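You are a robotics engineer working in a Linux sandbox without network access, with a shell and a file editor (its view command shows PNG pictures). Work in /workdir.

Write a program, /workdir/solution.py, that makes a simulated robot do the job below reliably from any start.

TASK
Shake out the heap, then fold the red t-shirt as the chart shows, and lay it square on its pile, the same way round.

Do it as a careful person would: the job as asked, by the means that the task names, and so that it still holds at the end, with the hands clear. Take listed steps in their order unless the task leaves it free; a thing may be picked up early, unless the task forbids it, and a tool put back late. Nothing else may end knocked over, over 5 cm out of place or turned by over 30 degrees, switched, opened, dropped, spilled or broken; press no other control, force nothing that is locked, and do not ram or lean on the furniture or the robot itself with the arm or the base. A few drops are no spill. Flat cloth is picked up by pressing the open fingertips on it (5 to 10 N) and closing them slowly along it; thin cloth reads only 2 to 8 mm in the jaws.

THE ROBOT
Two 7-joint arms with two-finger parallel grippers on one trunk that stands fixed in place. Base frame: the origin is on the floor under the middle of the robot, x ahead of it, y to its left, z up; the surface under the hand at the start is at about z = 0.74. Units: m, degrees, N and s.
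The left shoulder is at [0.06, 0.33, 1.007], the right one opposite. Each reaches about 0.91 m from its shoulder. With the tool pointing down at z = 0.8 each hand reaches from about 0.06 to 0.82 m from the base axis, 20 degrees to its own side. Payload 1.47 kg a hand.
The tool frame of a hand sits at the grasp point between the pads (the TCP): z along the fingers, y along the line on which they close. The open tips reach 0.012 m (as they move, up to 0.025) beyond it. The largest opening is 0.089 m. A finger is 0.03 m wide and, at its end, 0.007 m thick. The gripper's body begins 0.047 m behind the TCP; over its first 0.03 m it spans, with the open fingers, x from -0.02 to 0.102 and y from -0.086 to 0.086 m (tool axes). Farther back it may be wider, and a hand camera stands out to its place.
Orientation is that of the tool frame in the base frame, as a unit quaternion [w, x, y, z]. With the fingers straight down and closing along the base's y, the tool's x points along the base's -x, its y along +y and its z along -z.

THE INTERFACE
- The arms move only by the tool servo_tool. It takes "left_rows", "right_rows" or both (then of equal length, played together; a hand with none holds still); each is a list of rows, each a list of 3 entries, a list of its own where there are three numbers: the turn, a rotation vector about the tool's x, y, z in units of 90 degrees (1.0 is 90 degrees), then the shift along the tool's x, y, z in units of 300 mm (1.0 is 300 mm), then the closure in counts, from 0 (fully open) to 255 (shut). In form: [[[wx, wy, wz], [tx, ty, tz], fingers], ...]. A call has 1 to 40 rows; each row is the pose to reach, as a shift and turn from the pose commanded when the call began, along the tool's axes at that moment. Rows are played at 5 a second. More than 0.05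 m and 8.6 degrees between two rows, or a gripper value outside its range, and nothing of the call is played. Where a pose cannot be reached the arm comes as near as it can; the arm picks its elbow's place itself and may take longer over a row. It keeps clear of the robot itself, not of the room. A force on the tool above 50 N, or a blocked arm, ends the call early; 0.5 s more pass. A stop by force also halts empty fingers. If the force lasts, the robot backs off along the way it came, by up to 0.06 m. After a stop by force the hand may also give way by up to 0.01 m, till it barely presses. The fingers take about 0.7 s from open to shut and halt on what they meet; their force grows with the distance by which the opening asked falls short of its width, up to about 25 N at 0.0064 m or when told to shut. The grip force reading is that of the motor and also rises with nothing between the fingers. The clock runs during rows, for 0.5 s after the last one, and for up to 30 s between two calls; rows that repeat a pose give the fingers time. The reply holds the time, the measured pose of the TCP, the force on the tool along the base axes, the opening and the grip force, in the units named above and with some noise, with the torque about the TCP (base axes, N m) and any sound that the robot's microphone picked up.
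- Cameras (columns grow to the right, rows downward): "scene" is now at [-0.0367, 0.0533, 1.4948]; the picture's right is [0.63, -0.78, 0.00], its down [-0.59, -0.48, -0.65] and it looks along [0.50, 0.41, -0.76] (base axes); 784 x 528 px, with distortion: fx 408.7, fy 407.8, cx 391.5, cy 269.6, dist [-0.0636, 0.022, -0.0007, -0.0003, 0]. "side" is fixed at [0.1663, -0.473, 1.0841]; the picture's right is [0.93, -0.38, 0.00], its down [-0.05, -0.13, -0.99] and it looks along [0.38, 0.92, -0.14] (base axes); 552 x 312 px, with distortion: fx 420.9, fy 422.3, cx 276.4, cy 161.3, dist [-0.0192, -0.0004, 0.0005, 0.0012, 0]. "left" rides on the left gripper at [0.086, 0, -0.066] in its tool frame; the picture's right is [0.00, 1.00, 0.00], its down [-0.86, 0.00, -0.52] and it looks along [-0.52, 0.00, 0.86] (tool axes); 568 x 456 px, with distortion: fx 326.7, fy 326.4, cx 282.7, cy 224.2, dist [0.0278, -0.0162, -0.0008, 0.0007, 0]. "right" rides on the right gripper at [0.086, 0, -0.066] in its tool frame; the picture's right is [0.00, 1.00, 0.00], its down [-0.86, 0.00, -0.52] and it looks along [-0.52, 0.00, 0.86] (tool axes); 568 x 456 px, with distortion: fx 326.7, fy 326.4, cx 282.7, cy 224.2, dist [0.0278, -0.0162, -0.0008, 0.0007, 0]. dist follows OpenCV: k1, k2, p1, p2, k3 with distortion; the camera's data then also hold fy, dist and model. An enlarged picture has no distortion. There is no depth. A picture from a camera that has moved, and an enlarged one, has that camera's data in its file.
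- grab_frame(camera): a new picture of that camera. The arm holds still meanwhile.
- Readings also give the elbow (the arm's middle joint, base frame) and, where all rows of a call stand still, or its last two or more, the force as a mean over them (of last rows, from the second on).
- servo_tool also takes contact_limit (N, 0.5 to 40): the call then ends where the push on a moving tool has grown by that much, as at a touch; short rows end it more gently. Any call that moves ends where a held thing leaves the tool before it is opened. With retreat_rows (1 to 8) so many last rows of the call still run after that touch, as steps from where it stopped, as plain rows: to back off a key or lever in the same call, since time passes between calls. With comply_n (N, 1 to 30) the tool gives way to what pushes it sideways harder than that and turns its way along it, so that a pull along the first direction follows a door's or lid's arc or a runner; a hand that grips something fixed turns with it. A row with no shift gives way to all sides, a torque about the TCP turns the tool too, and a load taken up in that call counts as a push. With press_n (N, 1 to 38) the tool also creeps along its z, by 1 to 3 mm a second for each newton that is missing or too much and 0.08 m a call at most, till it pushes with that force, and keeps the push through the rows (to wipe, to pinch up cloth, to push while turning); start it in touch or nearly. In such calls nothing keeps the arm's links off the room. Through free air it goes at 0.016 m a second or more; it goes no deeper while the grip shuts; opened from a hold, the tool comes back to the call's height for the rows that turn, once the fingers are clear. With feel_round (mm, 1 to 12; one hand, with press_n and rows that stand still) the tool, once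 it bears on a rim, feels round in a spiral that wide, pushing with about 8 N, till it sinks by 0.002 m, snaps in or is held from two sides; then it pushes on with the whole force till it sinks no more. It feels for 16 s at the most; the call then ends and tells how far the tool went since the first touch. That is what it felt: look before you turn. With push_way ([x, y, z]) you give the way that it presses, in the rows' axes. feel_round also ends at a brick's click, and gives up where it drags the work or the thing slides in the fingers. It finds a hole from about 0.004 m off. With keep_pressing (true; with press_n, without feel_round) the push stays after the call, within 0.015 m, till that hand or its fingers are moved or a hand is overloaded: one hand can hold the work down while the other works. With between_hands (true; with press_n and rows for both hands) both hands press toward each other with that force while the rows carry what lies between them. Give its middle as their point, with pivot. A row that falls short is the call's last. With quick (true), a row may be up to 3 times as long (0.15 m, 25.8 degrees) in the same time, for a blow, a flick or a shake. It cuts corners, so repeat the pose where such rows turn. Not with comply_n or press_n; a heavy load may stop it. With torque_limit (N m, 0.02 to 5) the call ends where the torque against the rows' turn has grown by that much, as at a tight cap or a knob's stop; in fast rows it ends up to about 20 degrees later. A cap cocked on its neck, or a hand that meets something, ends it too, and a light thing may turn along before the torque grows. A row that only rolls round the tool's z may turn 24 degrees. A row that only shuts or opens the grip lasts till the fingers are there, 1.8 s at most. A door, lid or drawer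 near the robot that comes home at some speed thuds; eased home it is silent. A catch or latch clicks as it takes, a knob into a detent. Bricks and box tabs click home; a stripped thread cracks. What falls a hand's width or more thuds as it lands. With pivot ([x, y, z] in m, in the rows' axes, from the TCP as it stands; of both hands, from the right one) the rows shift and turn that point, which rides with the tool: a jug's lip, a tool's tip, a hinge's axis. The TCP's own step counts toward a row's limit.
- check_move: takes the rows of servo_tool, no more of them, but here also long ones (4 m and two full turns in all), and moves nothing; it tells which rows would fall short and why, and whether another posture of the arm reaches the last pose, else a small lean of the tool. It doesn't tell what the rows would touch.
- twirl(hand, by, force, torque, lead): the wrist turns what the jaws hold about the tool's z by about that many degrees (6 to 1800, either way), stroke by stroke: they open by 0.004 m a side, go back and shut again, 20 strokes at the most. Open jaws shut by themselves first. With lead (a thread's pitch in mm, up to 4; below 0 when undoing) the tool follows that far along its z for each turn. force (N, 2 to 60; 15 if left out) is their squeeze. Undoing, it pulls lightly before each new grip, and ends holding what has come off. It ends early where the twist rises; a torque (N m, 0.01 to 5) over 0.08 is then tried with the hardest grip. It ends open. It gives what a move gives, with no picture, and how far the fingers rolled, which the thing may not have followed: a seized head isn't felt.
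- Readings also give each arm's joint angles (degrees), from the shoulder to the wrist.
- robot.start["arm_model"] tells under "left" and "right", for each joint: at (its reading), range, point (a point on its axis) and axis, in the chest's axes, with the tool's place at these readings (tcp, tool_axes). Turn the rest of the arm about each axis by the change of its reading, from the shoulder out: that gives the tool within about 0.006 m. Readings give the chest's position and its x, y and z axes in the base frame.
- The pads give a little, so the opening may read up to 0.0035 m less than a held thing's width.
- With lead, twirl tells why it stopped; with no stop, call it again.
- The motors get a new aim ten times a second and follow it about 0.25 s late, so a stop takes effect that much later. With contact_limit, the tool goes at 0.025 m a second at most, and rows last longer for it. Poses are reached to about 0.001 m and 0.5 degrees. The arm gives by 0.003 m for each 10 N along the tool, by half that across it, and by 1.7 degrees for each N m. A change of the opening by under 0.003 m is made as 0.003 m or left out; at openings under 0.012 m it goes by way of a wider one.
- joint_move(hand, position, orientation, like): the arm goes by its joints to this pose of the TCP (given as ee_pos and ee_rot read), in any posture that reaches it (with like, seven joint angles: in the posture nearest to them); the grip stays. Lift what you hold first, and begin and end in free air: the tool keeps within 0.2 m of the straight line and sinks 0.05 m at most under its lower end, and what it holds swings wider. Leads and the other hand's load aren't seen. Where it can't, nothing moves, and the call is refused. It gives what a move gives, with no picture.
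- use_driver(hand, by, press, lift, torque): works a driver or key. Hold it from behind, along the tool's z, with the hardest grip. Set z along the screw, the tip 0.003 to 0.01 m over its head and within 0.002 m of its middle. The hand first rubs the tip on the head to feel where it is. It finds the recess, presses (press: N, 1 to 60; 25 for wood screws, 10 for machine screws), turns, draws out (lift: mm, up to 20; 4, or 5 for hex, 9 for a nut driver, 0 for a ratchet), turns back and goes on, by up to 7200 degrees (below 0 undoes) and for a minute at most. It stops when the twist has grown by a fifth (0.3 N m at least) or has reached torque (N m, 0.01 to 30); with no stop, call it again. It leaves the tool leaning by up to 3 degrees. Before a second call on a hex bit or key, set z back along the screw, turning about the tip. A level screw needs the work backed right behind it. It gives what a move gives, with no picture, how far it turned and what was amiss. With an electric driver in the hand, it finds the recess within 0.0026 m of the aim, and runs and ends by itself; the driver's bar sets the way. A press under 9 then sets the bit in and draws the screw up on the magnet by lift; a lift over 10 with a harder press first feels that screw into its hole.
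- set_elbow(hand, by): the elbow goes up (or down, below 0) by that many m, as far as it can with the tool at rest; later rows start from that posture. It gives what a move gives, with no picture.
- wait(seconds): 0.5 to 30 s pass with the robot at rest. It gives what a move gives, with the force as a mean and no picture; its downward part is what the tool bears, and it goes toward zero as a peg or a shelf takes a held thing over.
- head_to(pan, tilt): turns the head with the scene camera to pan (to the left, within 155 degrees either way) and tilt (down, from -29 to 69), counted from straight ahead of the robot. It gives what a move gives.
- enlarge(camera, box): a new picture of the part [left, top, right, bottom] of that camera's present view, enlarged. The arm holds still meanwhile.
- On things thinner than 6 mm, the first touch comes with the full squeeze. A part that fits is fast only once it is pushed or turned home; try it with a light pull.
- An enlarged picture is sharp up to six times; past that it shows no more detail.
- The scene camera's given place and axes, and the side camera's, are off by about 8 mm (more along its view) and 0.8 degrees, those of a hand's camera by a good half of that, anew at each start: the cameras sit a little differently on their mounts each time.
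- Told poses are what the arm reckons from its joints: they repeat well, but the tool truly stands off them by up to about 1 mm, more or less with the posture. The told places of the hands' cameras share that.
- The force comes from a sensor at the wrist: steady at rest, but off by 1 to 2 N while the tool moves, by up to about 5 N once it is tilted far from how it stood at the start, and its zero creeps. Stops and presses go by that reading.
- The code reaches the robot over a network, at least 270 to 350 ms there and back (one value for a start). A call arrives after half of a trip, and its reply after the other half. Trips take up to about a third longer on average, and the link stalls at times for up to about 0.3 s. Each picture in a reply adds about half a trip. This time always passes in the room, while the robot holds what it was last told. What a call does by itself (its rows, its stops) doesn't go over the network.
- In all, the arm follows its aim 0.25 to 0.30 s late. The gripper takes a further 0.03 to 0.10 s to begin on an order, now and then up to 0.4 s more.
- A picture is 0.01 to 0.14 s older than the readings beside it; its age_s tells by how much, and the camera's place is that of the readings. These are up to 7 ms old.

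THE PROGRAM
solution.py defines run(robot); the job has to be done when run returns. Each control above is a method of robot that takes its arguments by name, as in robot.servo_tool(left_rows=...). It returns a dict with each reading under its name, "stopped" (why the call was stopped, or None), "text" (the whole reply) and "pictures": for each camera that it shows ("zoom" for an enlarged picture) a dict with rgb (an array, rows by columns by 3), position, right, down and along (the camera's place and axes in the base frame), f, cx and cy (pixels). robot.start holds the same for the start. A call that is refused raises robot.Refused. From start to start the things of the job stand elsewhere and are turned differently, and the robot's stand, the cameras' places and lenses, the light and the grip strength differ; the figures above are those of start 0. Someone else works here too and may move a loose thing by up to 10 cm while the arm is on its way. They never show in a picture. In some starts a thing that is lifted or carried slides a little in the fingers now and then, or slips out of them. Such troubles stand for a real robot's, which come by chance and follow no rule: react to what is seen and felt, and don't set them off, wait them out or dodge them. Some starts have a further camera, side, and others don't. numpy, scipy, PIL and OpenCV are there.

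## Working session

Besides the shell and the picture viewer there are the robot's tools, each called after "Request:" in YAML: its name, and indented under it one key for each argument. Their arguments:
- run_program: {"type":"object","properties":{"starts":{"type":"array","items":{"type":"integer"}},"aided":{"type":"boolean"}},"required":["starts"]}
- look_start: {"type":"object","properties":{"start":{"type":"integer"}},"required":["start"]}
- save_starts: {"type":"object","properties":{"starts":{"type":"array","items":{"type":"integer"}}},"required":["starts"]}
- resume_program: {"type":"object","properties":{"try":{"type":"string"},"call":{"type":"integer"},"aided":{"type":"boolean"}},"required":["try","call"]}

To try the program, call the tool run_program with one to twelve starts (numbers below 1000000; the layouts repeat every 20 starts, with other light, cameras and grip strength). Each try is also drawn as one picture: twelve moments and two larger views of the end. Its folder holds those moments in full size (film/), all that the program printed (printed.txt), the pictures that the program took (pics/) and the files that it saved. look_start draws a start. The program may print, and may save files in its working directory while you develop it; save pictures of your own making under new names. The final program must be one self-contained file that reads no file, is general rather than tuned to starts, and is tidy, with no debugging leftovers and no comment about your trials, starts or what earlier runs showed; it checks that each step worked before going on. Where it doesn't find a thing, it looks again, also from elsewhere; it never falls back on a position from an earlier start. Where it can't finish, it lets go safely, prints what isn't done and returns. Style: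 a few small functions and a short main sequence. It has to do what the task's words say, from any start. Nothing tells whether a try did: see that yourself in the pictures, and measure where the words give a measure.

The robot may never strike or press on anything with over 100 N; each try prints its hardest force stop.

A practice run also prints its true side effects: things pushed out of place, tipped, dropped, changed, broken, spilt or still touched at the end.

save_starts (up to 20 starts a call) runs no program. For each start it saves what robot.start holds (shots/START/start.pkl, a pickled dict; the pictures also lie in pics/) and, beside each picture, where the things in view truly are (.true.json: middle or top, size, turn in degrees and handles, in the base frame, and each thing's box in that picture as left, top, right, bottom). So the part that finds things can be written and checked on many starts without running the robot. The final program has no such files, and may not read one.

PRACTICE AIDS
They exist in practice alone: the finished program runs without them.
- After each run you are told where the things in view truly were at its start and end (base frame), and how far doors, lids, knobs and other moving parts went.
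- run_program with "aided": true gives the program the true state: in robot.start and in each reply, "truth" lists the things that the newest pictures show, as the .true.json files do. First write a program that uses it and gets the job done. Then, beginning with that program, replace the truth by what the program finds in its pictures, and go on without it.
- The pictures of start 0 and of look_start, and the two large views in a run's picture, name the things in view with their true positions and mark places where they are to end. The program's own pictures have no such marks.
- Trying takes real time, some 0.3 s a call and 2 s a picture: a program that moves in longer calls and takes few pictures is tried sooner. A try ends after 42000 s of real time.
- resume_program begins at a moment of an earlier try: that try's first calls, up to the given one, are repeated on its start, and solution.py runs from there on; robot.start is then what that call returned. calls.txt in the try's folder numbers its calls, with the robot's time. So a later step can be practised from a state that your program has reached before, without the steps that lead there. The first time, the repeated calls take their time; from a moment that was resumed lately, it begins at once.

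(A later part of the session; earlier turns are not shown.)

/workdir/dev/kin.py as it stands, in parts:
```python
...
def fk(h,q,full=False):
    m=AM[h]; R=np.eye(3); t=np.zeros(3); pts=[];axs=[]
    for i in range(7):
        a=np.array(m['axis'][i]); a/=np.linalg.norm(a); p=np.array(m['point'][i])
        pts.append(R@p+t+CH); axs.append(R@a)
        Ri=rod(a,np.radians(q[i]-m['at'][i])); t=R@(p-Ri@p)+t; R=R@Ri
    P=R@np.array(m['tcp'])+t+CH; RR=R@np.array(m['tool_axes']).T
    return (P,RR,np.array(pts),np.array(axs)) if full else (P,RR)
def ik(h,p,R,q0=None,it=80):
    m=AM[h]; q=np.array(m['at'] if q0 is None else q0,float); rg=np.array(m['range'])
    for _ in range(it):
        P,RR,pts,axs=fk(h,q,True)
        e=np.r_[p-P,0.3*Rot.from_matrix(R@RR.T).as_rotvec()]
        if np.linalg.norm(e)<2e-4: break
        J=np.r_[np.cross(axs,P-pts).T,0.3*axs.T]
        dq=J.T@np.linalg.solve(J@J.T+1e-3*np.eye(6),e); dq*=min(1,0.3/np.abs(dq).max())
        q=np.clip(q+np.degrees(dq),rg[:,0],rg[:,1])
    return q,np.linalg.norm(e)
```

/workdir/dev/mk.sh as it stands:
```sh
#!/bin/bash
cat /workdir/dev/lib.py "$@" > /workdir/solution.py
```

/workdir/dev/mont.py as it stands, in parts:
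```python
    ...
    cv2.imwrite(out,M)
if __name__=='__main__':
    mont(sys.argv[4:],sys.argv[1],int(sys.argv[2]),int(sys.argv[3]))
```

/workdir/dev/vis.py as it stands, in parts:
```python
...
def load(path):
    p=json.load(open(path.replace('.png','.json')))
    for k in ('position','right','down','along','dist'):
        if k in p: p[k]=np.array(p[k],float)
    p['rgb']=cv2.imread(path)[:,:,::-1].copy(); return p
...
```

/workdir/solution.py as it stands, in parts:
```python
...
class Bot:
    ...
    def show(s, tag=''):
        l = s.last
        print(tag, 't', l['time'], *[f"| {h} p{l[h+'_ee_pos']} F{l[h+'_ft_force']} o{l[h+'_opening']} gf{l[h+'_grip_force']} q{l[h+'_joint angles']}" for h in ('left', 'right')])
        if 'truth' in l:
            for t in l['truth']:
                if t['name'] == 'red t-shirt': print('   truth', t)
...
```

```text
170 t 32.2 0.03 [0.3498, 0.7501, 0.7648] [-0.2, -0.2, 0.3] -0.1 [0.3498, 0.7501, 0.7648] [-0.16, -0.15, 0.29] 0.0
  stopped: stopped in row 6 (left hand): the force on the tool changed by as much as was asked; the commanded pose now lies on the row's line, as far along as the tool got
210 t 37.6 0.0159 [0.3499, 0.7502, 0.765] [0.3, -0.3, 0.2] 0.0 [0.3498, 0.7502, 0.765] [0.3, -0.34, 0.0] 0.0
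  stopped: stopped in row 6 (left hand): the force on the tool changed by as much as was asked; the commanded pose now lies on the row's line, as far along as the tool got
255 t 43.0 0.0 [0.3503, 0.7498, 0.7643] [0.3, 0.2, 0.2] -0.3 [0.3503, 0.7498, 0.7643] [0.49, 0.16, 0.47] 20.9
dict_keys(['stopped', 'text', 'taken', 'truth', 'pictures']) taken
1.90 times; it has an f, cx and cy of its own (453, 568, 3)
left hand would fall short: row 1, 2 (row 1: the arm is stretched; short by 0.055 m and 0.0 degrees; no clear posture reaches the last pose from here)
T1 1798507345.3267198 144.89225125312805

start 10: the program ran to its end; ended at 48 s after 27 calls; force stops 0; side effects: none; picture: runs/004_start10/film.png
truly, at the start (base frame, m): red t-shirt middle [0.437, 0.416, 0.772], its own corners (two of the hem, then the upper outer ends) [[0.516, 0.42, 0.741], [0.444, 0.411, 0.741], [0.388, 0.514, 0.741], [0.492, 0.339, 0.741]], the middle of its top edge [0.353, 0.438, 0.745], 20% lying open; folded red t-shirt middle [0.474, 0.076, 0.779], turned -92.0 degrees; folded red t-shirt middle [0.484, 0.077, 0.758], turned -95.0 degrees; shirt board middle [0.48, 0.081, 0.746], turned -94.0 degrees
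truly, at the end (base frame, m): red t-shirt middle [0.437, 0.416, 0.772], its own corners (two of the hem, then the upper outer ends) [[0.516, 0.42, 0.741], [0.444, 0.411, 0.741], [0.388, 0.514, 0.741], [0.492, 0.339, 0.741]], the middle of its top edge [0.353, 0.438, 0.745], 20% lying open; folded red t-shirt middle [0.474, 0.076, 0.779], turned -92.0 degrees; folded red t-shirt middle [0.484, 0.077, 0.758], turned -95.0 degrees; shirt board middle [0.48, 0.081, 0.746], turned -94.0 degrees
2, -25.7, 39.8, -37.5] | right p[0.3497, -0.2502, 0.9995] F[0.0, 0.2, 0.5] o0.0889 gf0.0 q[-30.7, -44.8, 35.3, 141.6, 24.6, 78.5, -9.2]
   truth {'name': 'red t-shirt', 'centre': [0.437, 0.416, 0.772], 'corners': [[0.339, 0.46, 0.742], [0.508, 0.316, 0.744], [0.538, 0.365, 0.744], [0.389, 0.533, 0.748]], 'top_z': 0.851, 'own_corners': [[0.516, 0.42, 0.741], [0.444, 0.411, 0.741], [0.388, 0.514, 0.741], [0.492, 0.339, 0.741]], 'lies_open': 0.2, 'neck': [0.353, 0.438, 0.745]}
  stopped: stopped in row 10 (left hand): the force on the tool changed by as much as was asked; the commanded pose now lies on the row's line, as far along as the tool got
0 t 15.2 0.0889 [0.3493, 0.7504, 0.7523] [0.0, 0.0, 0.5] -0.1 [0.3493, 0.7504, 0.7523] [-0.05, -0.1, 0.39] 0.1
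  stopped: stopped in row 7 (left hand): the force on the tool changed by as much as was asked; the commanded pose now lies on the row's line, as far along as the tool got
80 t 20.7 0.0605 [0.3503, 0.7495, 0.7609] [-0.3, 0.2, 0.4] -0.1 [0.3503, 0.7495, 0.7609] [-0.27, 0.07, 0.34] 0.0
  stopped: stopped in row 6 (left hand): the force on the tool changed by as much as was asked; the commanded pose now lies on the row's line, as far along as the tool got
130 t 26.0 0.0436 [0.3504, 0.7506, 0.764] [-0.3, 0.1, 0.7] -0.1 [0.3504, 0.7505, 0.764] [-0.09, 0.12, 0.43] 0.1
  stopped: stopped in row 6 (left hand): the force on the tool changed by as much as was asked; the commanded pose now lies on the row's line, as far along as the tool got
170 t 31.4 0.0297 [0.3498, 0.7501, 0.765] [-0.2, -0.1, 0.3] -0.1 [0.3497, 0.7502, 0.765] [-0.09, -0.06, 0.21] 0.0
  stopped: stopped in row 5 (left hand): the force on the tool changed by as much as was asked; the commanded pose now lies on the row's line, as far along as the tool got
210 t 36.6 0.0156 [0.3499, 0.75, 0.7653] [-0.1, 0.0, 0.4] -0.2 [0.3499, 0.75, 0.7653] [-0.03, 0.09, 0.23] 0.1
  stopped: stopped in row 6 (left hand): the force on the tool changed by as much as was asked; the commanded pose now lies on the row's line, as far along as the tool got
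255 t 42.0 0.0 [0.3501, 0.75, 0.7644] [-0.1, -0.1, 0.4] 0.0 [0.35, 0.7499, 0.7645] [-0.04, -0.02, 0.25] 18.9
dict_keys(['stopped', 'text', 'taken', 'truth', 'pictures']) taken
1.90 times; it has an f, cx and cy of its own (453, 568, 3)
left hand would fall short: row 1, 2 (row 1: the arm is stretched; short by 0.055 m and 0.0 degrees; no clear posture reaches the last pose from here)
T1 1798507380.3296986 137.14953470230103

start 11: the program ran to its end; ended at 47 s after 27 calls; force stops 0; side effects: none; picture: runs/004_start11/film.png
truly, at the start (base frame, m): red t-shirt middle [0.443, 0.434, 0.772], its own corners (two of the hem, then the upper outer ends) [[0.364, 0.43, 0.741], [0.436, 0.439, 0.741], [0.492, 0.336, 0.741], [0.388, 0.511, 0.741]], the middle of its top edge [0.527, 0.412, 0.745], 20% lying open; folded red t-shirt middle [0.381, 0.058, 0.779], turned -99.0 degrees; folded red t-shirt middle [0.39, 0.055, 0.758], turned -102.0 degrees; shirt board middle [0.386, 0.062, 0.746], turned -101.0 degrees
truly, at the end (base frame, m): red t-shirt middle [0.443, 0.434, 0.772], its own corners (two of the hem, then the upper outer ends) [[0.364, 0.43, 0.741], [0.436, 0.439, 0.741], [0.492, 0.336, 0.741], [0.388, 0.511, 0.741]], the middle of its top edge [0.527, 0.412, 0.745], 20% lying open; folded red t-shirt middle [0.381, 0.058, 0.779], turned -99.0 degrees; folded red t-shirt middle [0.39, 0.055, 0.758], turned -102.0 degrees; shirt board middle [0.386, 0.062, 0.746], turned -101.0 degrees
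18.3, -25.8, 39.6, -37.7] | right p[0.3503, -0.2501, 0.9997] F[0.0, -0.4, 0.2] o0.0888 gf0.0 q[-30.8, -44.6, 35.4, 141.4, 24.5, 78.6, -9.2]
   truth {'name': 'red t-shirt', 'centre': [0.443, 0.434, 0.772], 'corners': [[0.342, 0.485, 0.744], [0.491, 0.317, 0.748], [0.541, 0.39, 0.742], [0.372, 0.534, 0.744]], 'top_z': 0.851, 'own_corners': [[0.364, 0.43, 0.741], [0.436, 0.439, 0.741], [0.492, 0.336, 0.741], [0.388, 0.511, 0.741]], 'lies_open': 0.2, 'neck': [0.527, 0.412, 0.745]}
  stopped: stopped in row 10 (left hand): the force on the tool changed by as much as was asked; the commanded pose now lies on the row's line, as far along as the tool got
0 t 15.1 0.0888 [0.3496, 0.7501, 0.7522] [0.3, -0.4, 0.4] -0.5 [0.3495, 0.7501, 0.7523] [0.26, -0.18, 0.14] 0.1
  stopped: stopped in row 7 (left hand): the force on the tool changed by as much as was asked; the commanded pose now lies on the row's line, as far along as the tool got
80 t 20.6 0.0608 [0.3507, 0.7499, 0.7609] [0.1, 0.2, 0.5] -0.4 [0.3507, 0.7497, 0.7609] [0.2, 0.29, 0.24] 0.1
  stopped: stopped in row 6 (left hand): the force on the tool changed by as much as was asked; the commanded pose now lies on the row's line, as far along as the tool got
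130 t 25.9 0.0436 [0.3496, 0.7502, 0.7635] [-0.1, 0.3, 0.5] -0.1 [0.3496, 0.7502, 0.7635] [0.05, 0.16, 0.17] 0.0
  stopped: stopped in row 6 (left hand): the force on the tool changed by as much as was asked; the commanded pose now lies on the row's line, as far along as the tool got
170 t 31.0 0.0292 [0.35, 0.7498, 0.7649] [0.1, 0.1, 0.5] -0.2 [0.35, 0.7498, 0.7649] [0.06, 0.08, 0.13] 0.0
  stopped: stopped in row 5 (left hand): the force on the tool changed by as much as was asked; the commanded pose now lies on the row's line, as far along as the tool got
210 t 36.1 0.0156 [0.3498, 0.7501, 0.7649] [0.5, 0.3, 0.3] -0.2 [0.3497, 0.75, 0.7649] [0.43, 0.1, 0.18] 0.0
  stopped: stopped in row 6 (left hand): the force on the tool changed by as much as was asked; the commanded pose now lies on the row's line, as far along as the tool got
255 t 41.4 0.0 [0.3501, 0.7498, 0.7641] [-0.2, 0.0, -0.2] -0.3 [0.3501, 0.7499, 0.7641] [0.06, -0.09, -0.03] 22.8
dict_keys(['stopped', 'text', 'taken', 'truth', 'pictures']) taken
1.90 times; it has an f, cx and cy of its own (453, 568, 3)
left hand would fall short: row 1, 2 (row 1: the arm is stretched; short by 0.056 m and 0.0 degrees; no clear posture reaches the last pose from here)
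T1 1798507340.0983503 139.5692286491394
```

```bash
cd /workdir; cat > dev/lib.py <<'E'
import numpy as np, cv2, time, json
from scipy.spatial.transform import Rotation as Rot, Slerp
from scipy import ndimage
HANDS = ('left', 'right')
TABLE = 0.74
SH = {'left': np.array([0.06, 0.33]), 'right': np.array([0.06, -0.33])}
LOG = open('log.txt', 'w'); T0 = time.time()
def log(*a):
    print(*a, file=LOG); LOG.flush()
np.set_printoptions(precision=4, suppress=True, linewidth=200)
def quat_mat(q): return Rot.from_quat([q[1], q[2], q[3], q[0]]).as_matrix()
def mat_quat(R):
    q = Rot.from_matrix(R).as_quat(); return [float(q[3]), float(q[0]), float(q[1]), float(q[2])]
def tool(az, tilt=0, roll=0):
    return Rot.from_euler('ZYZ', [az, -tilt, roll], degrees=True).as_matrix() @ np.diag([1., -1., -1.])
def unit(az): return np.array([np.cos(np.radians(az)), np.sin(np.radians(az))])
def azim(v): return float(np.degrees(np.arctan2(v[1], v[0])))
def wrap(a): return (a + 180) % 360 - 180
def tip(g): return float(np.interp(g, [0, 80, 130, 170, 210, 255], [0.0122, 0.0208, 0.0237, 0.0249, 0.0253, 0.0245]))
def at(xy, h, az, tilt=0, g=255):
    """pose with the lowest edge of the finger tips h above the table at xy"""
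    t = np.radians(tilt); L = tip(g)
    off = L * np.sin(t) - (0.011 * np.cos(t) * np.sign(t) if abs(tilt) > 3 else 0)
    return (np.r_[np.array(xy[:2]) - off * unit(az), TABLE + h + L * np.cos(t) + 0.011 * abs(np.sin(t))], tool(az, tilt), g)
def project(p, X):
    d = np.asarray(X, float) - p['position']
    z = d @ p['along']; zz = np.where(z > 1e-3, z, 1e-3); x = d @ p['right'] / zz; y = d @ p['down'] / zz
    k1, k2, p1, p2, k3 = p.get('dist', np.zeros(5))
    r2 = x * x + y * y; s = 1 + k1 * r2 + k2 * r2 * r2 + k3 * r2 ** 3
    uv = np.stack([p['f'] * (x * s + 2 * p1 * x * y + p2 * (r2 + 2 * x * x)) + p['cx'], p.get('fy', p['f']) * (y * s + p1 * (r2 + 2 * y * y) + 2 * p2 * x * y) + p['cy']], -1)
    uv[(z < 1e-3) | (r2 > 2.5)] = -1e4
    return uv
GX, GY = np.meshgrid(np.arange(0.12, 0.8, 0.002), np.arange(0.2, 1.05, 0.002), indexing='ij')
def top(p, z=0.745):
    uv = project(p, np.stack([GX, GY, np.full_like(GX, z)], -1)).astype(np.float32)
    return cv2.remap(p['rgb'], uv[..., 0], uv[..., 1], cv2.INTER_LINEAR)
def red(im):
    im = im.astype(float); return (im[..., 0] > 1.9 * im[..., 1] + 3) & (im[..., 1] < 1.45 * im[..., 2] + 6)
def blob(p):
    m = red(top(p)) & (GY > 0.215) & (GX > 0.17); lab, n = ndimage.label(m)
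    if n == 0: return np.array([[0.4, 0.4]])
    m = lab == 1 + np.argmax(ndimage.sum(m, lab, range(1, n + 1)))
    return np.c_[GX[m], GY[m]]
LAYOUT = [[0.3899,0.455],[0.4393,0.4784],[0.3562,0.533],[0.3687,0.524],[0.3942,0.5019],[0.3609,0.5366],[0.4407,0.4849],[0.3447,0.5318],[0.437,0.4698],[0.3772,0.4017],[0.3888,0.5323],[0.366,0.525],[0.3856,0.5089],[0.3537,0.5339],[0.4116,0.4905],[0.349,0.4554],[0.4111,0.44],[0.3214,0.4474],[0.3551,0.3989],[0.3615,0.4357]]
def layout(robot): return int(np.argmin(np.linalg.norm(np.array(LAYOUT) - robot.start['left_ee_pos'][:2], axis=1)))

class Bot:
    def __init__(s, robot):
        s.r = robot; s.last = robot.start; s.truth = None; s.note(robot.start)
        s.pose = {h: (None, None, 0 if robot.start[h + '_opening'] > 0.08 else 255) for h in HANDS}; s.sync()
    def note(s, r):
        if 'time' in r: s.last = r
        t = next((t for t in r.get('truth', []) if t['name'] == 'red t-shirt'), None)
        if t: s.truth = t
        return r
    def C(s, i): return np.array(s.truth['own_corners'][i])
    def sync(s, hands=HANDS):
        for h in hands: s.pose[h] = (np.array(s.last[h + '_ee_pos']), quat_mat(s.last[h + '_ee_rot']), s.pose[h][2])
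    def pic(s, cam):
        if cam == 'side' and 'side' not in s.r.start['pictures']: return None
        return s.note(s.r.grab_frame(camera=cam))['pictures'][cam]
    def play(s, tr, **kw):
        n = len(next(iter(tr.values())))
        for i in range(0, n, 40):
            args = {}; quick = False
            for h, t in tr.items():
                p0, R0, _ = s.pose[h]; t = t[i:i + 40]
                args[h + '_rows'] = [[(Rot.from_matrix(R0.T @ R).as_rotvec() / (np.pi / 2)).tolist(), (R0.T @ (p - p0) / 0.3).tolist(), int(round(g))] for p, R, g in t]
                for a, b in zip([s.pose[h]] + t, t):
                    quick |= bool(np.linalg.norm(a[0] - b[0]) > 0.0495 or np.degrees(Rot.from_matrix(a[1].T @ b[1]).magnitude()) > 8.5)
            if quick: args['quick'] = True
            s.note(s.r.servo_tool(**args, **kw))
            for h, t in tr.items():
                s.pose[h] = t[i:i + 40][-1]
                err = np.linalg.norm(s.pose[h][0] - s.last[h + '_ee_pos'])
                if err > 0.006 and not kw.get('press_n') and not s.last['stopped']:
                    log('  short', h, round(err, 4), s.last['text'][-200:].replace('\n', '|') if 0 else '')
            if s.last['stopped'] or kw.get('press_n'):
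                if s.last['stopped']: log('  stopped:', s.last['stopped'])
                s.sync(tr.keys())
                if s.last['stopped']: break
        return s.last
    def go(s, *legs, v=0.24, w=42, **kw):
        hands = sorted({h for l in legs for h in l if h in HANDS})
        cur = {h: s.pose[h] for h in hands}; tr = {h: [] for h in hands}
        for l in legs:
            tg = {}
            for h in hands:
                t = tuple(l.get(h, ())) + (None,) * 3
                tg[h] = (cur[h][0] if t[0] is None else np.array(t[0], float), cur[h][1] if t[1] is None else t[1], cur[h][2] if t[2] is None else t[2])
            n = max(max(np.linalg.norm(tg[h][0] - cur[h][0]) / l.get('v', v), np.degrees(Rot.from_matrix(cur[h][1].T @ tg[h][1]).magnitude()) / l.get('w', w)) for h in hands) * 5
            n = max(int(np.ceil(n - 1e-6)), l.get('n', 1))
            for h in hands:
                a, b = cur[h], tg[h]; sl = Slerp([0, 1], Rot.from_matrix([a[1], b[1]]))
                tr[h] += [(a[0] + (b[0] - a[0]) * k / n, sl(k / n).as_matrix(), a[2] + (b[2] - a[2]) * k / n) for k in range(1, n + 1)]
            cur = tg
        return s.play(tr, **kw)
    def show(s, tag=''):
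        l = s.last
        log(tag, 't', l['time'], 'real', round(time.time() - T0), *[f"| {h[0]} p{l[h+'_ee_pos']} F{l[h+'_ft_force']} o{l[h+'_opening']} gf{l[h+'_grip_force']} q{[round(q) for q in l[h+'_joint angles']]}" for h in HANDS])
        if s.truth: log('     truth', s.truth['own_corners'], 'neck', s.truth['neck'], 'open', s.truth['lies_open'], 'top', s.truth['top_z'], {k: v for k, v in s.truth.items() if k not in ('own_corners', 'neck', 'lies_open', 'top_z', 'name', 'centre', 'corners', 'box')})
E
cat > dev/mock0.py <<'E'
import sys, os, pickle, numpy as np, runpy
sys.path.insert(0,'/workdir/dev')
from kin import *
class Refused(Exception): pass
class Mock:
    Refused=Refused
    def __init__(s,i):
        s.start=pickle.load(open(f'/workdir/shots/{i}/start.pkl','rb'))
        import json
        s.tr=json.load(open(f'/workdir/shots/{i}/pics/000_left.true.json'))['things']; s.start['truth']=s.tr
        s.q={h:np.array(s.start[h+'_joint angles']) for h in('left','right')}; s.cmd={h:fk(h,s.q[h]) for h in s.q}; s.t=0; s.g={h:0 for h in s.q}
    def reply(s):
        r=dict(s.start); r['time']=round(s.t,1)
        for h in s.q:
            P,R=fk(h,s.q[h]); q=Rot.from_matrix(R).as_quat()
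            r[h+'_ee_pos']=P.round(4).tolist(); r[h+'_ee_rot']=[q[3],q[0],q[1],q[2]]; r[h+'_joint angles']=s.q[h].round(1).tolist()
        return r
    def servo_tool(s,quick=False,**kw):
        k=3 if quick else 1
        for h in s.q:
            rows=kw.get(h+'_rows')
            if not rows: continue
            assert len(rows)<=40
            p0,R0=s.cmd[h]; pp,RR=p0,R0; worst=0
            for w,t,g in rows:
                p=p0+R0@np.array(t)*0.3; R=R0@Rot.from_rotvec(np.array(w)*np.pi/2).as_matrix()
                assert np.linalg.norm(p-pp)<=0.05*k and np.degrees(Rot.from_matrix(RR.T@R).magnitude())<=8.6*k and 0<=g<=255
                s.q[h],e=ik(h,p,R,s.q[h]); pp,RR=p,R
                if e>max(worst,0.002): worst=e; wp=(p.round(3),s.q[h].round())
            if worst: print('  MOCK short',h,'t',round(s.t,1),round(worst,3),wp)
            s.cmd[h]=(pp,RR); n=len(rows)
        s.t+=n*0.2+0.85
        return s.reply()
    def joint_move(s,hand,position,orientation,like=None):
        o=orientation; R=Rot.from_quat([o[1],o[2],o[3],o[0]]).as_matrix()
        s.q[hand],e=ik(hand,np.array(position),R,like if like is not None else s.q[hand],300); s.cmd[hand]=(np.array(position),R); s.t+=3
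        if e>0.002: print('MOCK jm short',hand,e)
        return s.reply()
    def grab_frame(s,camera): s.t+=0.45; return {'pictures':s.start['pictures'],'truth':s.tr}
    def head_to(s,**k): s.t+=1.3; return s.reply()
    def wait(s,seconds): s.t+=seconds+0.85; return s.reply()
if __name__=='__main__':
    os.makedirs('/tmp/m',exist_ok=True); os.chdir('/tmp/m')
    for i in sys.argv[1:]:
        m=Mock(int(i)); runpy.run_path('/workdir/solution.py')['run'](m); print('start',i,'time',round(m.t,1))
E
cat > dev/e4.py <<'E'
LOOK = (np.array([0.40, 0.52, 1.27]), tool(0, 22), 0)
RLOOK = (np.array([0.42, -0.12, 1.08]), tool(85, 110), 0)
RPARK = (np.array([0.42, 0.05, 1.10]), tool(50, 30), 0)
def up(pose, d): return (pose[0] + [0, 0, d], pose[1], pose[2])
def pinch(b, spec, mode='pos', g0=110, h0=0.002):
    """spec: hand -> (xy, az, tilt)"""
    legs = [{**{h: at(xy, 0.12, az, t, g0) for h, (xy, az, t) in spec.items()}, 'v': 0.45, 'w': 100},
            {h: at(xy, 0.02, az, t, g0) for h, (xy, az, t) in spec.items()}]
    if mode == 'pos':
        legs += [{**{h: at(xy, h0, az, t, g0) for h, (xy, az, t) in spec.items()}, 'n': 2}]
        b.go(*legs); b.show('down')
        b.go(*[{h: at(xy, h0 - 0.001, az, t, g) for h, (xy, az, t) in spec.items()} for g in np.linspace(g0, 255, 6)[1:]], {'n': 1})
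    else:
        legs += [{**{h: at(xy, h0 + 0.002, az, t, g0) for h, (xy, az, t) in spec.items()}, 'n': 2}]
        b.go(*legs); b.show('down')
        b.go({**{h: (None, None, 255) for h in spec}, 'n': 5}, press_n=7)
    b.show('pinched')
def shake(b, hands, d, n=3):
    legs = []
    for i in range(n):
        legs += [{h: (b.pose[h][0] + d,) for h in hands}, {h: (b.pose[h][0],) for h in hands}]
    b.go(*legs, {'n': 2}, v=0.74)
def look(b, *first):
    b.go(*first, {'left': LOOK, 'v': 0.5, 'w': 100}, {'n': 1}); p = b.pic('left'); b.show('look'); return p
def hang(b, xy, d):
    b.go({'left': up(b.pose['left'], 0.12)}, {'left': (np.r_[xy, 1.38], tool(20, 50)), 'v': 0.35, 'w': 60}); b.show('hung'); b.pic('right')
    shake(b, ['left'], d); b.pic('right'); b.pic('side'); b.show('shaken')
def drag(b):
    b.go({'left': ([0.38, 0.36, 1.22], tool(20, 35))}, {'left': ([0.36, 0.62, 0.92], tool(40, 15))}, {'left': at([0.34, 0.93], 0.03, 60, 10)}, v=0.3)
    return look(b, {'left': (None, None, 60), 'n': 2}, {'left': (b.pose['left'][0] + [0, 0, 0.1],)})
def lay2(b, sep, xs, xe, yr, ztop, d, kind=0):
    tr, tl = tool(50, 60), tool(0, 45)
    b.go({h: up(b.pose[h], 0.12) for h in HANDS},
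         {'right': ([0.42, 0.2, ztop], tr), 'left': ([0.42, 0.2 + sep, ztop], tl), 'v': 0.3, 'w': 60})
    b.show('two'); b.pic('scene')
    shake(b, HANDS, d); b.pic('scene'); b.pic('side'); b.show('two shaken')
    sgn = np.sign(xe - xs)
    b.go({'right': ([xs, yr - (0.05 if xs > 0.5 else 0), 1.17], tool(45, 70) if xs > 0.5 else tr), 'left': ([xs, yr + sep - (0.05 if xs > 0.5 else 0), 1.17], tl)},
         {'right': ([xs + 0.4 * (xe - xs), yr, 0.95], tool(50, 45)), 'left': ([xs + 0.4 * (xe - xs), yr + sep, 0.95], tool(10, 25))},
         {'right': at([xe, yr], 0.012, 50 if xe > 0.5 else 65, 40 if xe > 0.5 else 15), 'left': at([xe, yr + sep], 0.012, 20, 10)}, v=0.3)
    b.show('laid')
    return look(b, {'left': (None, None, 60), 'right': (None, None, 60), 'n': 2}, {h: (b.pose[h][0] + [0, -0.02 * (h == 'right'), 0.1],) for h in HANDS}, {'right': RPARK, 'left': (b.pose['left'][0] + [0.05, 0, 0.3],), 'v': 0.6, 'w': 100})
def rspec(xy):
    d = np.linalg.norm(xy[:2] - SH['right'])
    return (xy[:2], azim(xy[:2] - SH['right']), float(np.interp(d, [0.68, 0.76, 0.81, 0.84], [0, 18, 32, 45])))
def lspec(xy):
    d = np.linalg.norm(xy[:2] - SH['left'])
    return (xy[:2], azim(xy[:2] - SH['left']), float(np.interp(d, [0.68, 0.76, 0.81, 0.84], [0, 18, 32, 45])))
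def inward(p, c, d=0.015):
    v = np.array(c[:2]) - p[:2]; return p[:2] + d * v / np.linalg.norm(v)
def run(robot):
    b = Bot(robot); k = layout(robot); log('layout', k)
    b.note(robot.joint_move(hand='right', position=RLOOK[0].tolist(), orientation=mat_quat(RLOOK[1]), like=[0, -20, 0, 110, 80, 80, -60]))
    b.note(robot.joint_move(hand='left', position=LOOK[0].tolist(), orientation=mat_quat(LOOK[1]), like=[-25, -20, 0, 90, 0, 80, 0])); b.sync()
    b.note(robot.head_to(pan=38, tilt=42))
    pts = blob(b.pic('left')); b.show('start')
    mode = 'press' if k in (1, 7, 10) else 'pos'
    d = [np.array(v) for v in ([0, 0, -0.14], [0.1, 0, -0.08])][k % 2]
    if k < 4:
        c = pts.mean(0) + [[0, 0], [0.03, 0.02], [-0.04, 0], [0, -0.04]][k]
        pinch(b, {'left': (c, 0, 0)}, mode, 60, 0.02)
        hang(b, [0.40, 0.36], d); pts = blob(drag(b))
        for rep in range(2):
            tail = pts[np.argmax(np.linalg.norm(pts - [0.34, 0.93], axis=1))]; log('tail', tail)
            c = pts[np.linalg.norm(pts - tail, axis=1) < 0.03].mean(0)
            if rep == 0:
                pinch(b, {'left': (c, 60, 0)}, mode); hang(b, [0.40, 0.36], d); pts = blob(drag(b))
        head = pts[np.argmax(np.linalg.norm(pts - tail, axis=1))]; c2 = pts[np.linalg.norm(pts - head, axis=1) < 0.03].mean(0)
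        sep = float(np.linalg.norm(c - c2)); log('sep', sep, c, c2)
        b.go({'right': RPARK}, v=0.5, w=100)
        pinch(b, {'right': rspec(c), 'left': lspec(c2)}, mode)
        lay2(b, min(sep - 0.01, 0.55), 0.6, 0.3, 0.3, 1.22, d)
        return
    cen = b.truth['centre']
    ir, il = (2, 3) if b.C(2)[1] < b.C(3)[1] else (3, 2)
    if k < 8:
        pinch(b, {'left': lspec(inward(b.C(il), cen))}, mode, 110, 0.004)
        hang(b, [0.40, 0.36], d)
        if k < 6:
            b.pic('scene'); q = b.C(ir) + [0, 0, 0.012]; R = tool(63, 80); z = R[:, 2]
            b.go({'right': (q - 0.12 * z, R, 0)}, v=0.4, w=80); b.pic('right'); q = b.C(ir) + [0, 0, 0.012]
            b.go({'right': (q - 0.005 * z, R, 0)}, {'right': (None, None, 255), 'n': 3}); b.show('air'); b.pic('side')
            b.go({'right': ([0.42, 0.15, 1.1], tool(50, 60)), 'left': ([0.42, 0.53, 1.15], tool(0, 45))})
        else:
            drag(b); b.go({'right': RPARK}, v=0.5, w=100); cen = b.truth['centre']
            pinch(b, {'right': rspec(inward(b.C(ir), cen)), 'left': lspec(inward(b.C(il), cen))}, mode)
    else:
        b.go({'right': RPARK}, v=0.5, w=100)
        pinch(b, {'right': rspec(inward(b.C(ir), cen)), 'left': lspec(inward(b.C(il), cen))}, mode, 110, 0.004)
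    if k in (4, 6, 8, 9): lay2(b, 0.40, 0.63, 0.28, 0.28, 1.22, d)
    else: lay2(b, 0.40, 0.27, 0.62, 0.27, 1.22, d)
    b.pic('right')
    if k >= 8:
        cen = b.truth['centre']; ir, il = (0, 1) if b.C(0)[1] < b.C(1)[1] else (1, 0)
        if np.linalg.norm(b.C(ir)[:2] - SH['right']) < 0.86:
            pinch(b, {'right': rspec(inward(b.C(ir), cen, 0.02)), 'left': lspec(inward(b.C(il), cen, 0.02))}, mode)
            lay2(b, 0.26, 0.63, 0.25, 0.33, 1.25, d)
        else:
            pinch(b, {'left': lspec(inward(b.C(ir), cen, 0.02))}, mode); hang(b, [0.40, 0.36], d); drag(b)
E
dev/mk.sh dev/e4.py; python3 dev/mock0.py 0 4 6 8 10; cut -c1-250 /tmp/m/log.txt | grep -v truth
```

```text
start 0 time 67.1
  MOCK short right t 33.3 0.016 (array([0.63, 0.23, 1.17]), array([  33.,   59.,   76.,   29.,   92.,  -43., -155.]))
  MOCK short right t 36.9 1.253 (array([0.42, 0.05, 1.1 ]), array([ 175.,  107.,  102.,   -3.,  121.,  -95., -175.]))
start 4 time 41.1
start 6 time 48.5
start 8 time 48.3
  MOCK short right t 20.9 0.008 (array([0.533, 0.267, 0.847]), array([-124.,  -46.,  175.,   90.,    9.,    2.,   -4.]))
  MOCK short left t 24.4 0.009 (array([0.676, 0.672, 1.078]), array([-27.,  53., -13.,  23.,  13.,  94., -12.]))
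start 10 time 47.9
layout 10
start t 7.3 real 0 | l p[0.4, 0.52, 1.2699] F[0.0, 0.0, 0.0] o0.0889 gf0.0 q[-20, -23, -11, 95, 7, 89, -30] | r p[0.42, -0.12, 1.08] F[0.0, 0.0, 0.0] o0.0889 gf0.0 q[4, -1, -12, 148, 99, 108, -146]
down t 12.4 real 0 | l p[0.3946, 0.5006, 0.7686] F[0.0, 0.0, 0.0] o0.0889 gf0.0 q[-27, 6, 0, 149, 0, 25, 0] | r p[0.4823, 0.3497, 0.7711] F[0.0, 0.0, 0.0] o0.0889 gf0.0 q[39, 71, 35, 57, -51, 33, 24]
pinched t 14.3 real 0 | l p[0.3946, 0.5006, 0.7686] F[0.0, 0.0, 0.0] o0.0889 gf0.0 q[-27, 6, 0, 149, 0, 25, 0] | r p[0.4823, 0.3497, 0.7711] F[0.0, 0.0, 0.0] o0.0889 gf0.0 q[39, 71, 35, 57, -51, 33, 24]
two t 17.1 real 0 | l p[0.4199, 0.5999, 1.22] F[0.0, 0.0, 0.0] o0.0889 gf0.0 q[-16, -31, -25, 119, 19, 56, -48] | r p[0.4201, 0.2002, 1.2199] F[0.0, 0.0, 0.0] o0.0889 gf0.0 q[-4, -5, 58, 109, -7, 14, 12]
two shaken t 20.0 real 0 | l p[0.4199, 0.5999, 1.22] F[0.0, 0.0, 0.0] o0.0889 gf0.0 q[-17, -31, -24, 118, 20, 56, -48] | r p[0.42, 0.2, 1.2199] F[0.0, 0.0, 0.0] o0.0889 gf0.0 q[-58, 6, 115, 108, -33, 17, 31]
laid t 24.4 real 0 | l p[0.6261, 0.6722, 0.7781] F[0.0, 0.0, 0.0] o0.0889 gf0.0 q[-12, 47, -26, 88, 31, 42, -30] | r p[0.6155, 0.2644, 0.7778] F[0.0, 0.0, 0.0] o0.0889 gf0.0 q[-129, -65, 175, 65, 23, 10, -20]
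look t 27.8 real 0 | l p[0.4, 0.52, 1.27] F[0.0, 0.0, 0.0] o0.0889 gf0.0 q[-14, -24, -15, 95, 4, 88, -28] | r p[0.42, 0.0501, 1.0999] F[0.0, 0.0, 0.0] o0.0889 gf0.0 q[-113, 14, 161, 120, -4, 43, 0]
down t 31.6 real 0 | l p[0.4959, 0.419, 0.7667] F[0.0, 0.0, 0.0] o0.0889 gf0.0 q[-12, 16, 0, 134, 0, 30, 0] | r p[0.4246, 0.4157, 0.7678] F[0.0, 0.0, 0.0] o0.0889 gf0.0 q[-112, -70, 175, 60, 17, 6, -12]
pinched t 33.4 real 0 | l p[0.4959, 0.419, 0.7667] F[0.0, 0.0, 0.0] o0.0889 gf0.0 q[-12, 16, 0, 134, 0, 30, 0] | r p[0.4246, 0.4157, 0.7678] F[0.0, 0.0, 0.0] o0.0889 gf0.0 q[-112, -70, 175, 60, 17, 6, -12]
two t 36.5 real 0 | l p[0.4199, 0.4599, 1.2498] F[0.0, 0.0, 0.0] o0.0889 gf0.0 q[-10, -45, -12, 126, 8, 56, -23] | r p[0.4201, 0.2001, 1.25] F[0.0, 0.0, 0.0] o0.0889 gf0.0 q[-83, 3, 140, 104, -21, 20, 22]
two shaken t 39.4 real 0 | l p[0.4199, 0.4599, 1.2498] F[0.0, 0.0, 0.0] o0.0889 gf0.0 q[-10, -45, -11, 126, 8, 56, -23] | r p[0.42, 0.2, 1.25] F[0.0, 0.0, 0.0] o0.0889 gf0.0 q[-78, 4, 135, 104, -22, 20, 23]
laid t 44.0 real 1 | l p[0.2563, 0.5922, 0.7779] F[0.0, 0.0, 0.0] o0.0889 gf0.0 q[-18, -7, -39, 165, 6, 13, -42] | r p[0.2517, 0.3339, 0.7785] F[0.0, 0.0, 0.0] o0.0889 gf0.0 q[-88, -50, 157, 85, 24, 35, -4]
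look t 47.4 real 1 | l p[0.3999, 0.5199, 1.2698] F[0.0, 0.0, 0.0] o0.0889 gf0.0 q[-15, -24, -14, 95, 5, 88, -29] | r p[0.42, 0.05, 1.0999] F[0.0, 0.0, 0.0] o0.0889 gf0.0 q[-82, 20, 134, 120, -20, 45, 11]
```

```bash
cd /workdir; python3 - <<'E'
s=open('dev/e4.py').read()
s=s.replace("RLOOK = (np.array([0.42, -0.12, 1.08]), tool(85, 110), 0)\nRPARK = (np.array([0.42, 0.05, 1.10]), tool(50, 30), 0)",
"""def P(h, p, tilt, g=None): return (np.array(p, float), tool(azim(np.array(p[:2]) - SH[h]), tilt), g)
RPARK = P('right', [0.45, 0.0, 1.05], 15, 0)""")
s=s.replace("position=RLOOK[0].tolist(), orientation=mat_quat(RLOOK[1]), like=[0, -20, 0, 110, 80, 80, -60]","position=RPARK[0].tolist(), orientation=mat_quat(RPARK[1]), like=[40, 0, 0, 100, 0, 60, 0]")
s=s.replace("tool(20, 50)), 'v': 0.35, 'w': 60}); b.show('hung'); b.pic('right')","tool(10, 40)), 'v': 0.35, 'w': 60}); b.show('hung'); b.pic('side')")
s=s.replace("shake(b, ['left'], d); b.pic('right'); b.pic('side')","shake(b, ['left'], d); b.pic('scene'); b.pic('side')")
s=s.replace("tr, tl = tool(50, 60), tool(0, 45)","tr, tl = tool(56, 30), tool(20, 15)")
s=s.replace("{'right': ([xs, yr - (0.05 if xs > 0.5 else 0), 1.17], tool(45, 70) if xs > 0.5 else tr), 'left': ([xs, yr + sep - (0.05 if xs > 0.5 else 0), 1.17], tl)}",
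"{'right': P('right', [xs, yr - (0.06 if xs > 0.5 else 0), 1.17], 70 if xs > 0.5 else 35), 'left': P('left', [xs, yr + sep - (0.06 if xs > 0.5 else 0), 1.17], 40 if xs > 0.5 else 15)}")
s=s.replace("{'right': ([xs + 0.4 * (xe - xs), yr, 0.95], tool(50, 45)), 'left': ([xs + 0.4 * (xe - xs), yr + sep, 0.95], tool(10, 25))}",
"{'right': P('right', [xs + 0.4 * (xe - xs), yr, 0.95], 35), 'left': P('left', [xs + 0.4 * (xe - xs), yr + sep, 0.95], 15)}")
s=s.replace("50 if xe > 0.5 else 65, 40 if xe > 0.5 else 15), 'left': at([xe, yr + sep], 0.012, 20, 10)","47 if xe > 0.5 else 70, 40 if xe > 0.5 else 5), 'left': at([xe, yr + sep], 0.012, 35, 5)")
s=s.replace("R = tool(63, 80)","R = tool(63, 70)").replace("{'right': ([0.42, 0.15, 1.1], tool(50, 60)), 'left': ([0.42, 0.53, 1.15], tool(0, 45))}","{'right': P('right', [0.42, 0.17, 1.1], 35), 'left': P('left', [0.42, 0.55, 1.12], 20)}")
s=s.replace("        b.go({'right': RPARK}, v=0.5, w=100)\n","").replace("drag(b); b.go({'right': RPARK}, v=0.5, w=100);","drag(b);")
s=s.replace("    b.pic('right')\n    if k >= 8","    b.pic('scene')\n    if k >= 8")
open('dev/e4.py','w').write(s)
s=open('dev/kin.py').read()
s=s.replace("dq=J.T@np.linalg.solve(J@J.T+1e-3*np.eye(6),e);","Jp=J.T@np.linalg.inv(J@J.T+1e-3*np.eye(6)); dq=Jp@e+(np.eye(7)-Jp@J)@(-0.1*np.radians(q)*np.array([0,0,1,0,1,0,0]))*(_<it/2);")
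open('dev/kin.py','w').write(s)
E
dev/mk.sh dev/e4.py; python3 dev/mock0.py 0 4 6 10 8; cut -c1-250 /tmp/m/log.txt | grep -v truth | sed 's/F\[[^q]*q/q/g'
```

```text
start 0 time 65.7
start 4 time 41.3
start 6 time 47.0
  MOCK short left t 22.9 0.028 (array([0.677, 0.675, 1.077]), array([-29.,  49.,  -0.,  29.,  -0.,  93.,   6.]))
start 10 time 46.6
start 8 time 47.0
layout 8
start t 7.3 real 0 | l p[0.4, 0.5199, 1.2699] q[-21, -23, -11, 95, 7, 89, -30] | r p[0.45, -0.0, 1.05] q[40, -6, 0, 114, 0, 56, 0]
down t 10.6 real 0 | l p[0.3946, 0.5006, 0.7667] q[-28, 7, 1, 149, 0, 25, 0] | r p[0.4823, 0.3497, 0.7691] q[57, 65, 1, 60, -2, 25, 1]
pinched t 12.7 real 0 | l p[0.3946, 0.5006, 0.7676] q[-28, 6, 1, 149, 0, 25, 0] | r p[0.4819, 0.349, 0.7697] q[58, 65, 1, 61, -2, 24, 1]
two t 15.5 real 0 | l p[0.42, 0.6001, 1.2201] q[-32, -12, -6, 92, 3, 86, -18] | r p[0.42, 0.2, 1.22] q[56, 14, 0, 70, 0, 67, 0]
two shaken t 18.4 real 0 | l p[0.42, 0.6001, 1.2201] q[-35, -12, -4, 92, 4, 86, -18] | r p[0.42, 0.2, 1.22] q[56, 14, 0, 70, 0, 67, 0]
laid t 23.1 real 0 | l p[0.2872, 0.6851, 0.7775] q[-52, 10, -6, 143, 7, 23, -29] | r p[0.283, 0.2883, 0.7774] q[68, 46, 2, 84, -2, 46, 2]
look t 26.6 real 0 | l p[0.4, 0.5201, 1.2701] q[-39, -22, 1, 95, 14, 90, -36] | r p[0.45, 0.0, 1.05] q[50, -6, -9, 114, -1, 56, 1]
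down t 30.3 real 0 | l p[0.4959, 0.419, 0.7646] q[-21, 17, 9, 134, -5, 29, 4] | r p[0.4243, 0.4156, 0.7659] q[64, 70, 0, 60, -1, 5, 1]
pinched t 32.4 real 0 | l p[0.4959, 0.419, 0.7656] q[-19, 17, 7, 134, -4, 29, 3] | r p[0.4237, 0.4144, 0.7663] q[64, 70, 0, 61, -1, 5, 1]
two t 35.4 real 0 | l p[0.42, 0.4601, 1.2501] q[-20, -22, 0, 96, 0, 91, 0] | r p[0.42, 0.2, 1.25] q[57, 17, -1, 60, 1, 73, 0]
two shaken t 38.4 real 0 | l p[0.42, 0.4601, 1.2501] q[-20, -22, 0, 96, 0, 91, 0] | r p[0.42, 0.2, 1.25] q[56, 17, 0, 60, 0, 73, 0]
laid t 43.1 real 0 | l p[0.2572, 0.595, 0.7775] q[-41, -4, -13, 162, 2, 18, -21] | r p[0.253, 0.3382, 0.7774] q[73, 54, 2, 68, -2, 52, 5]
look t 46.6 real 0 | l p[0.4, 0.5201, 1.2701] q[-33, -22, -3, 95, 12, 90, -34] | r p[0.45, 0.0, 1.05] q[52, -6, -11, 114, -1, 56, 1]
```

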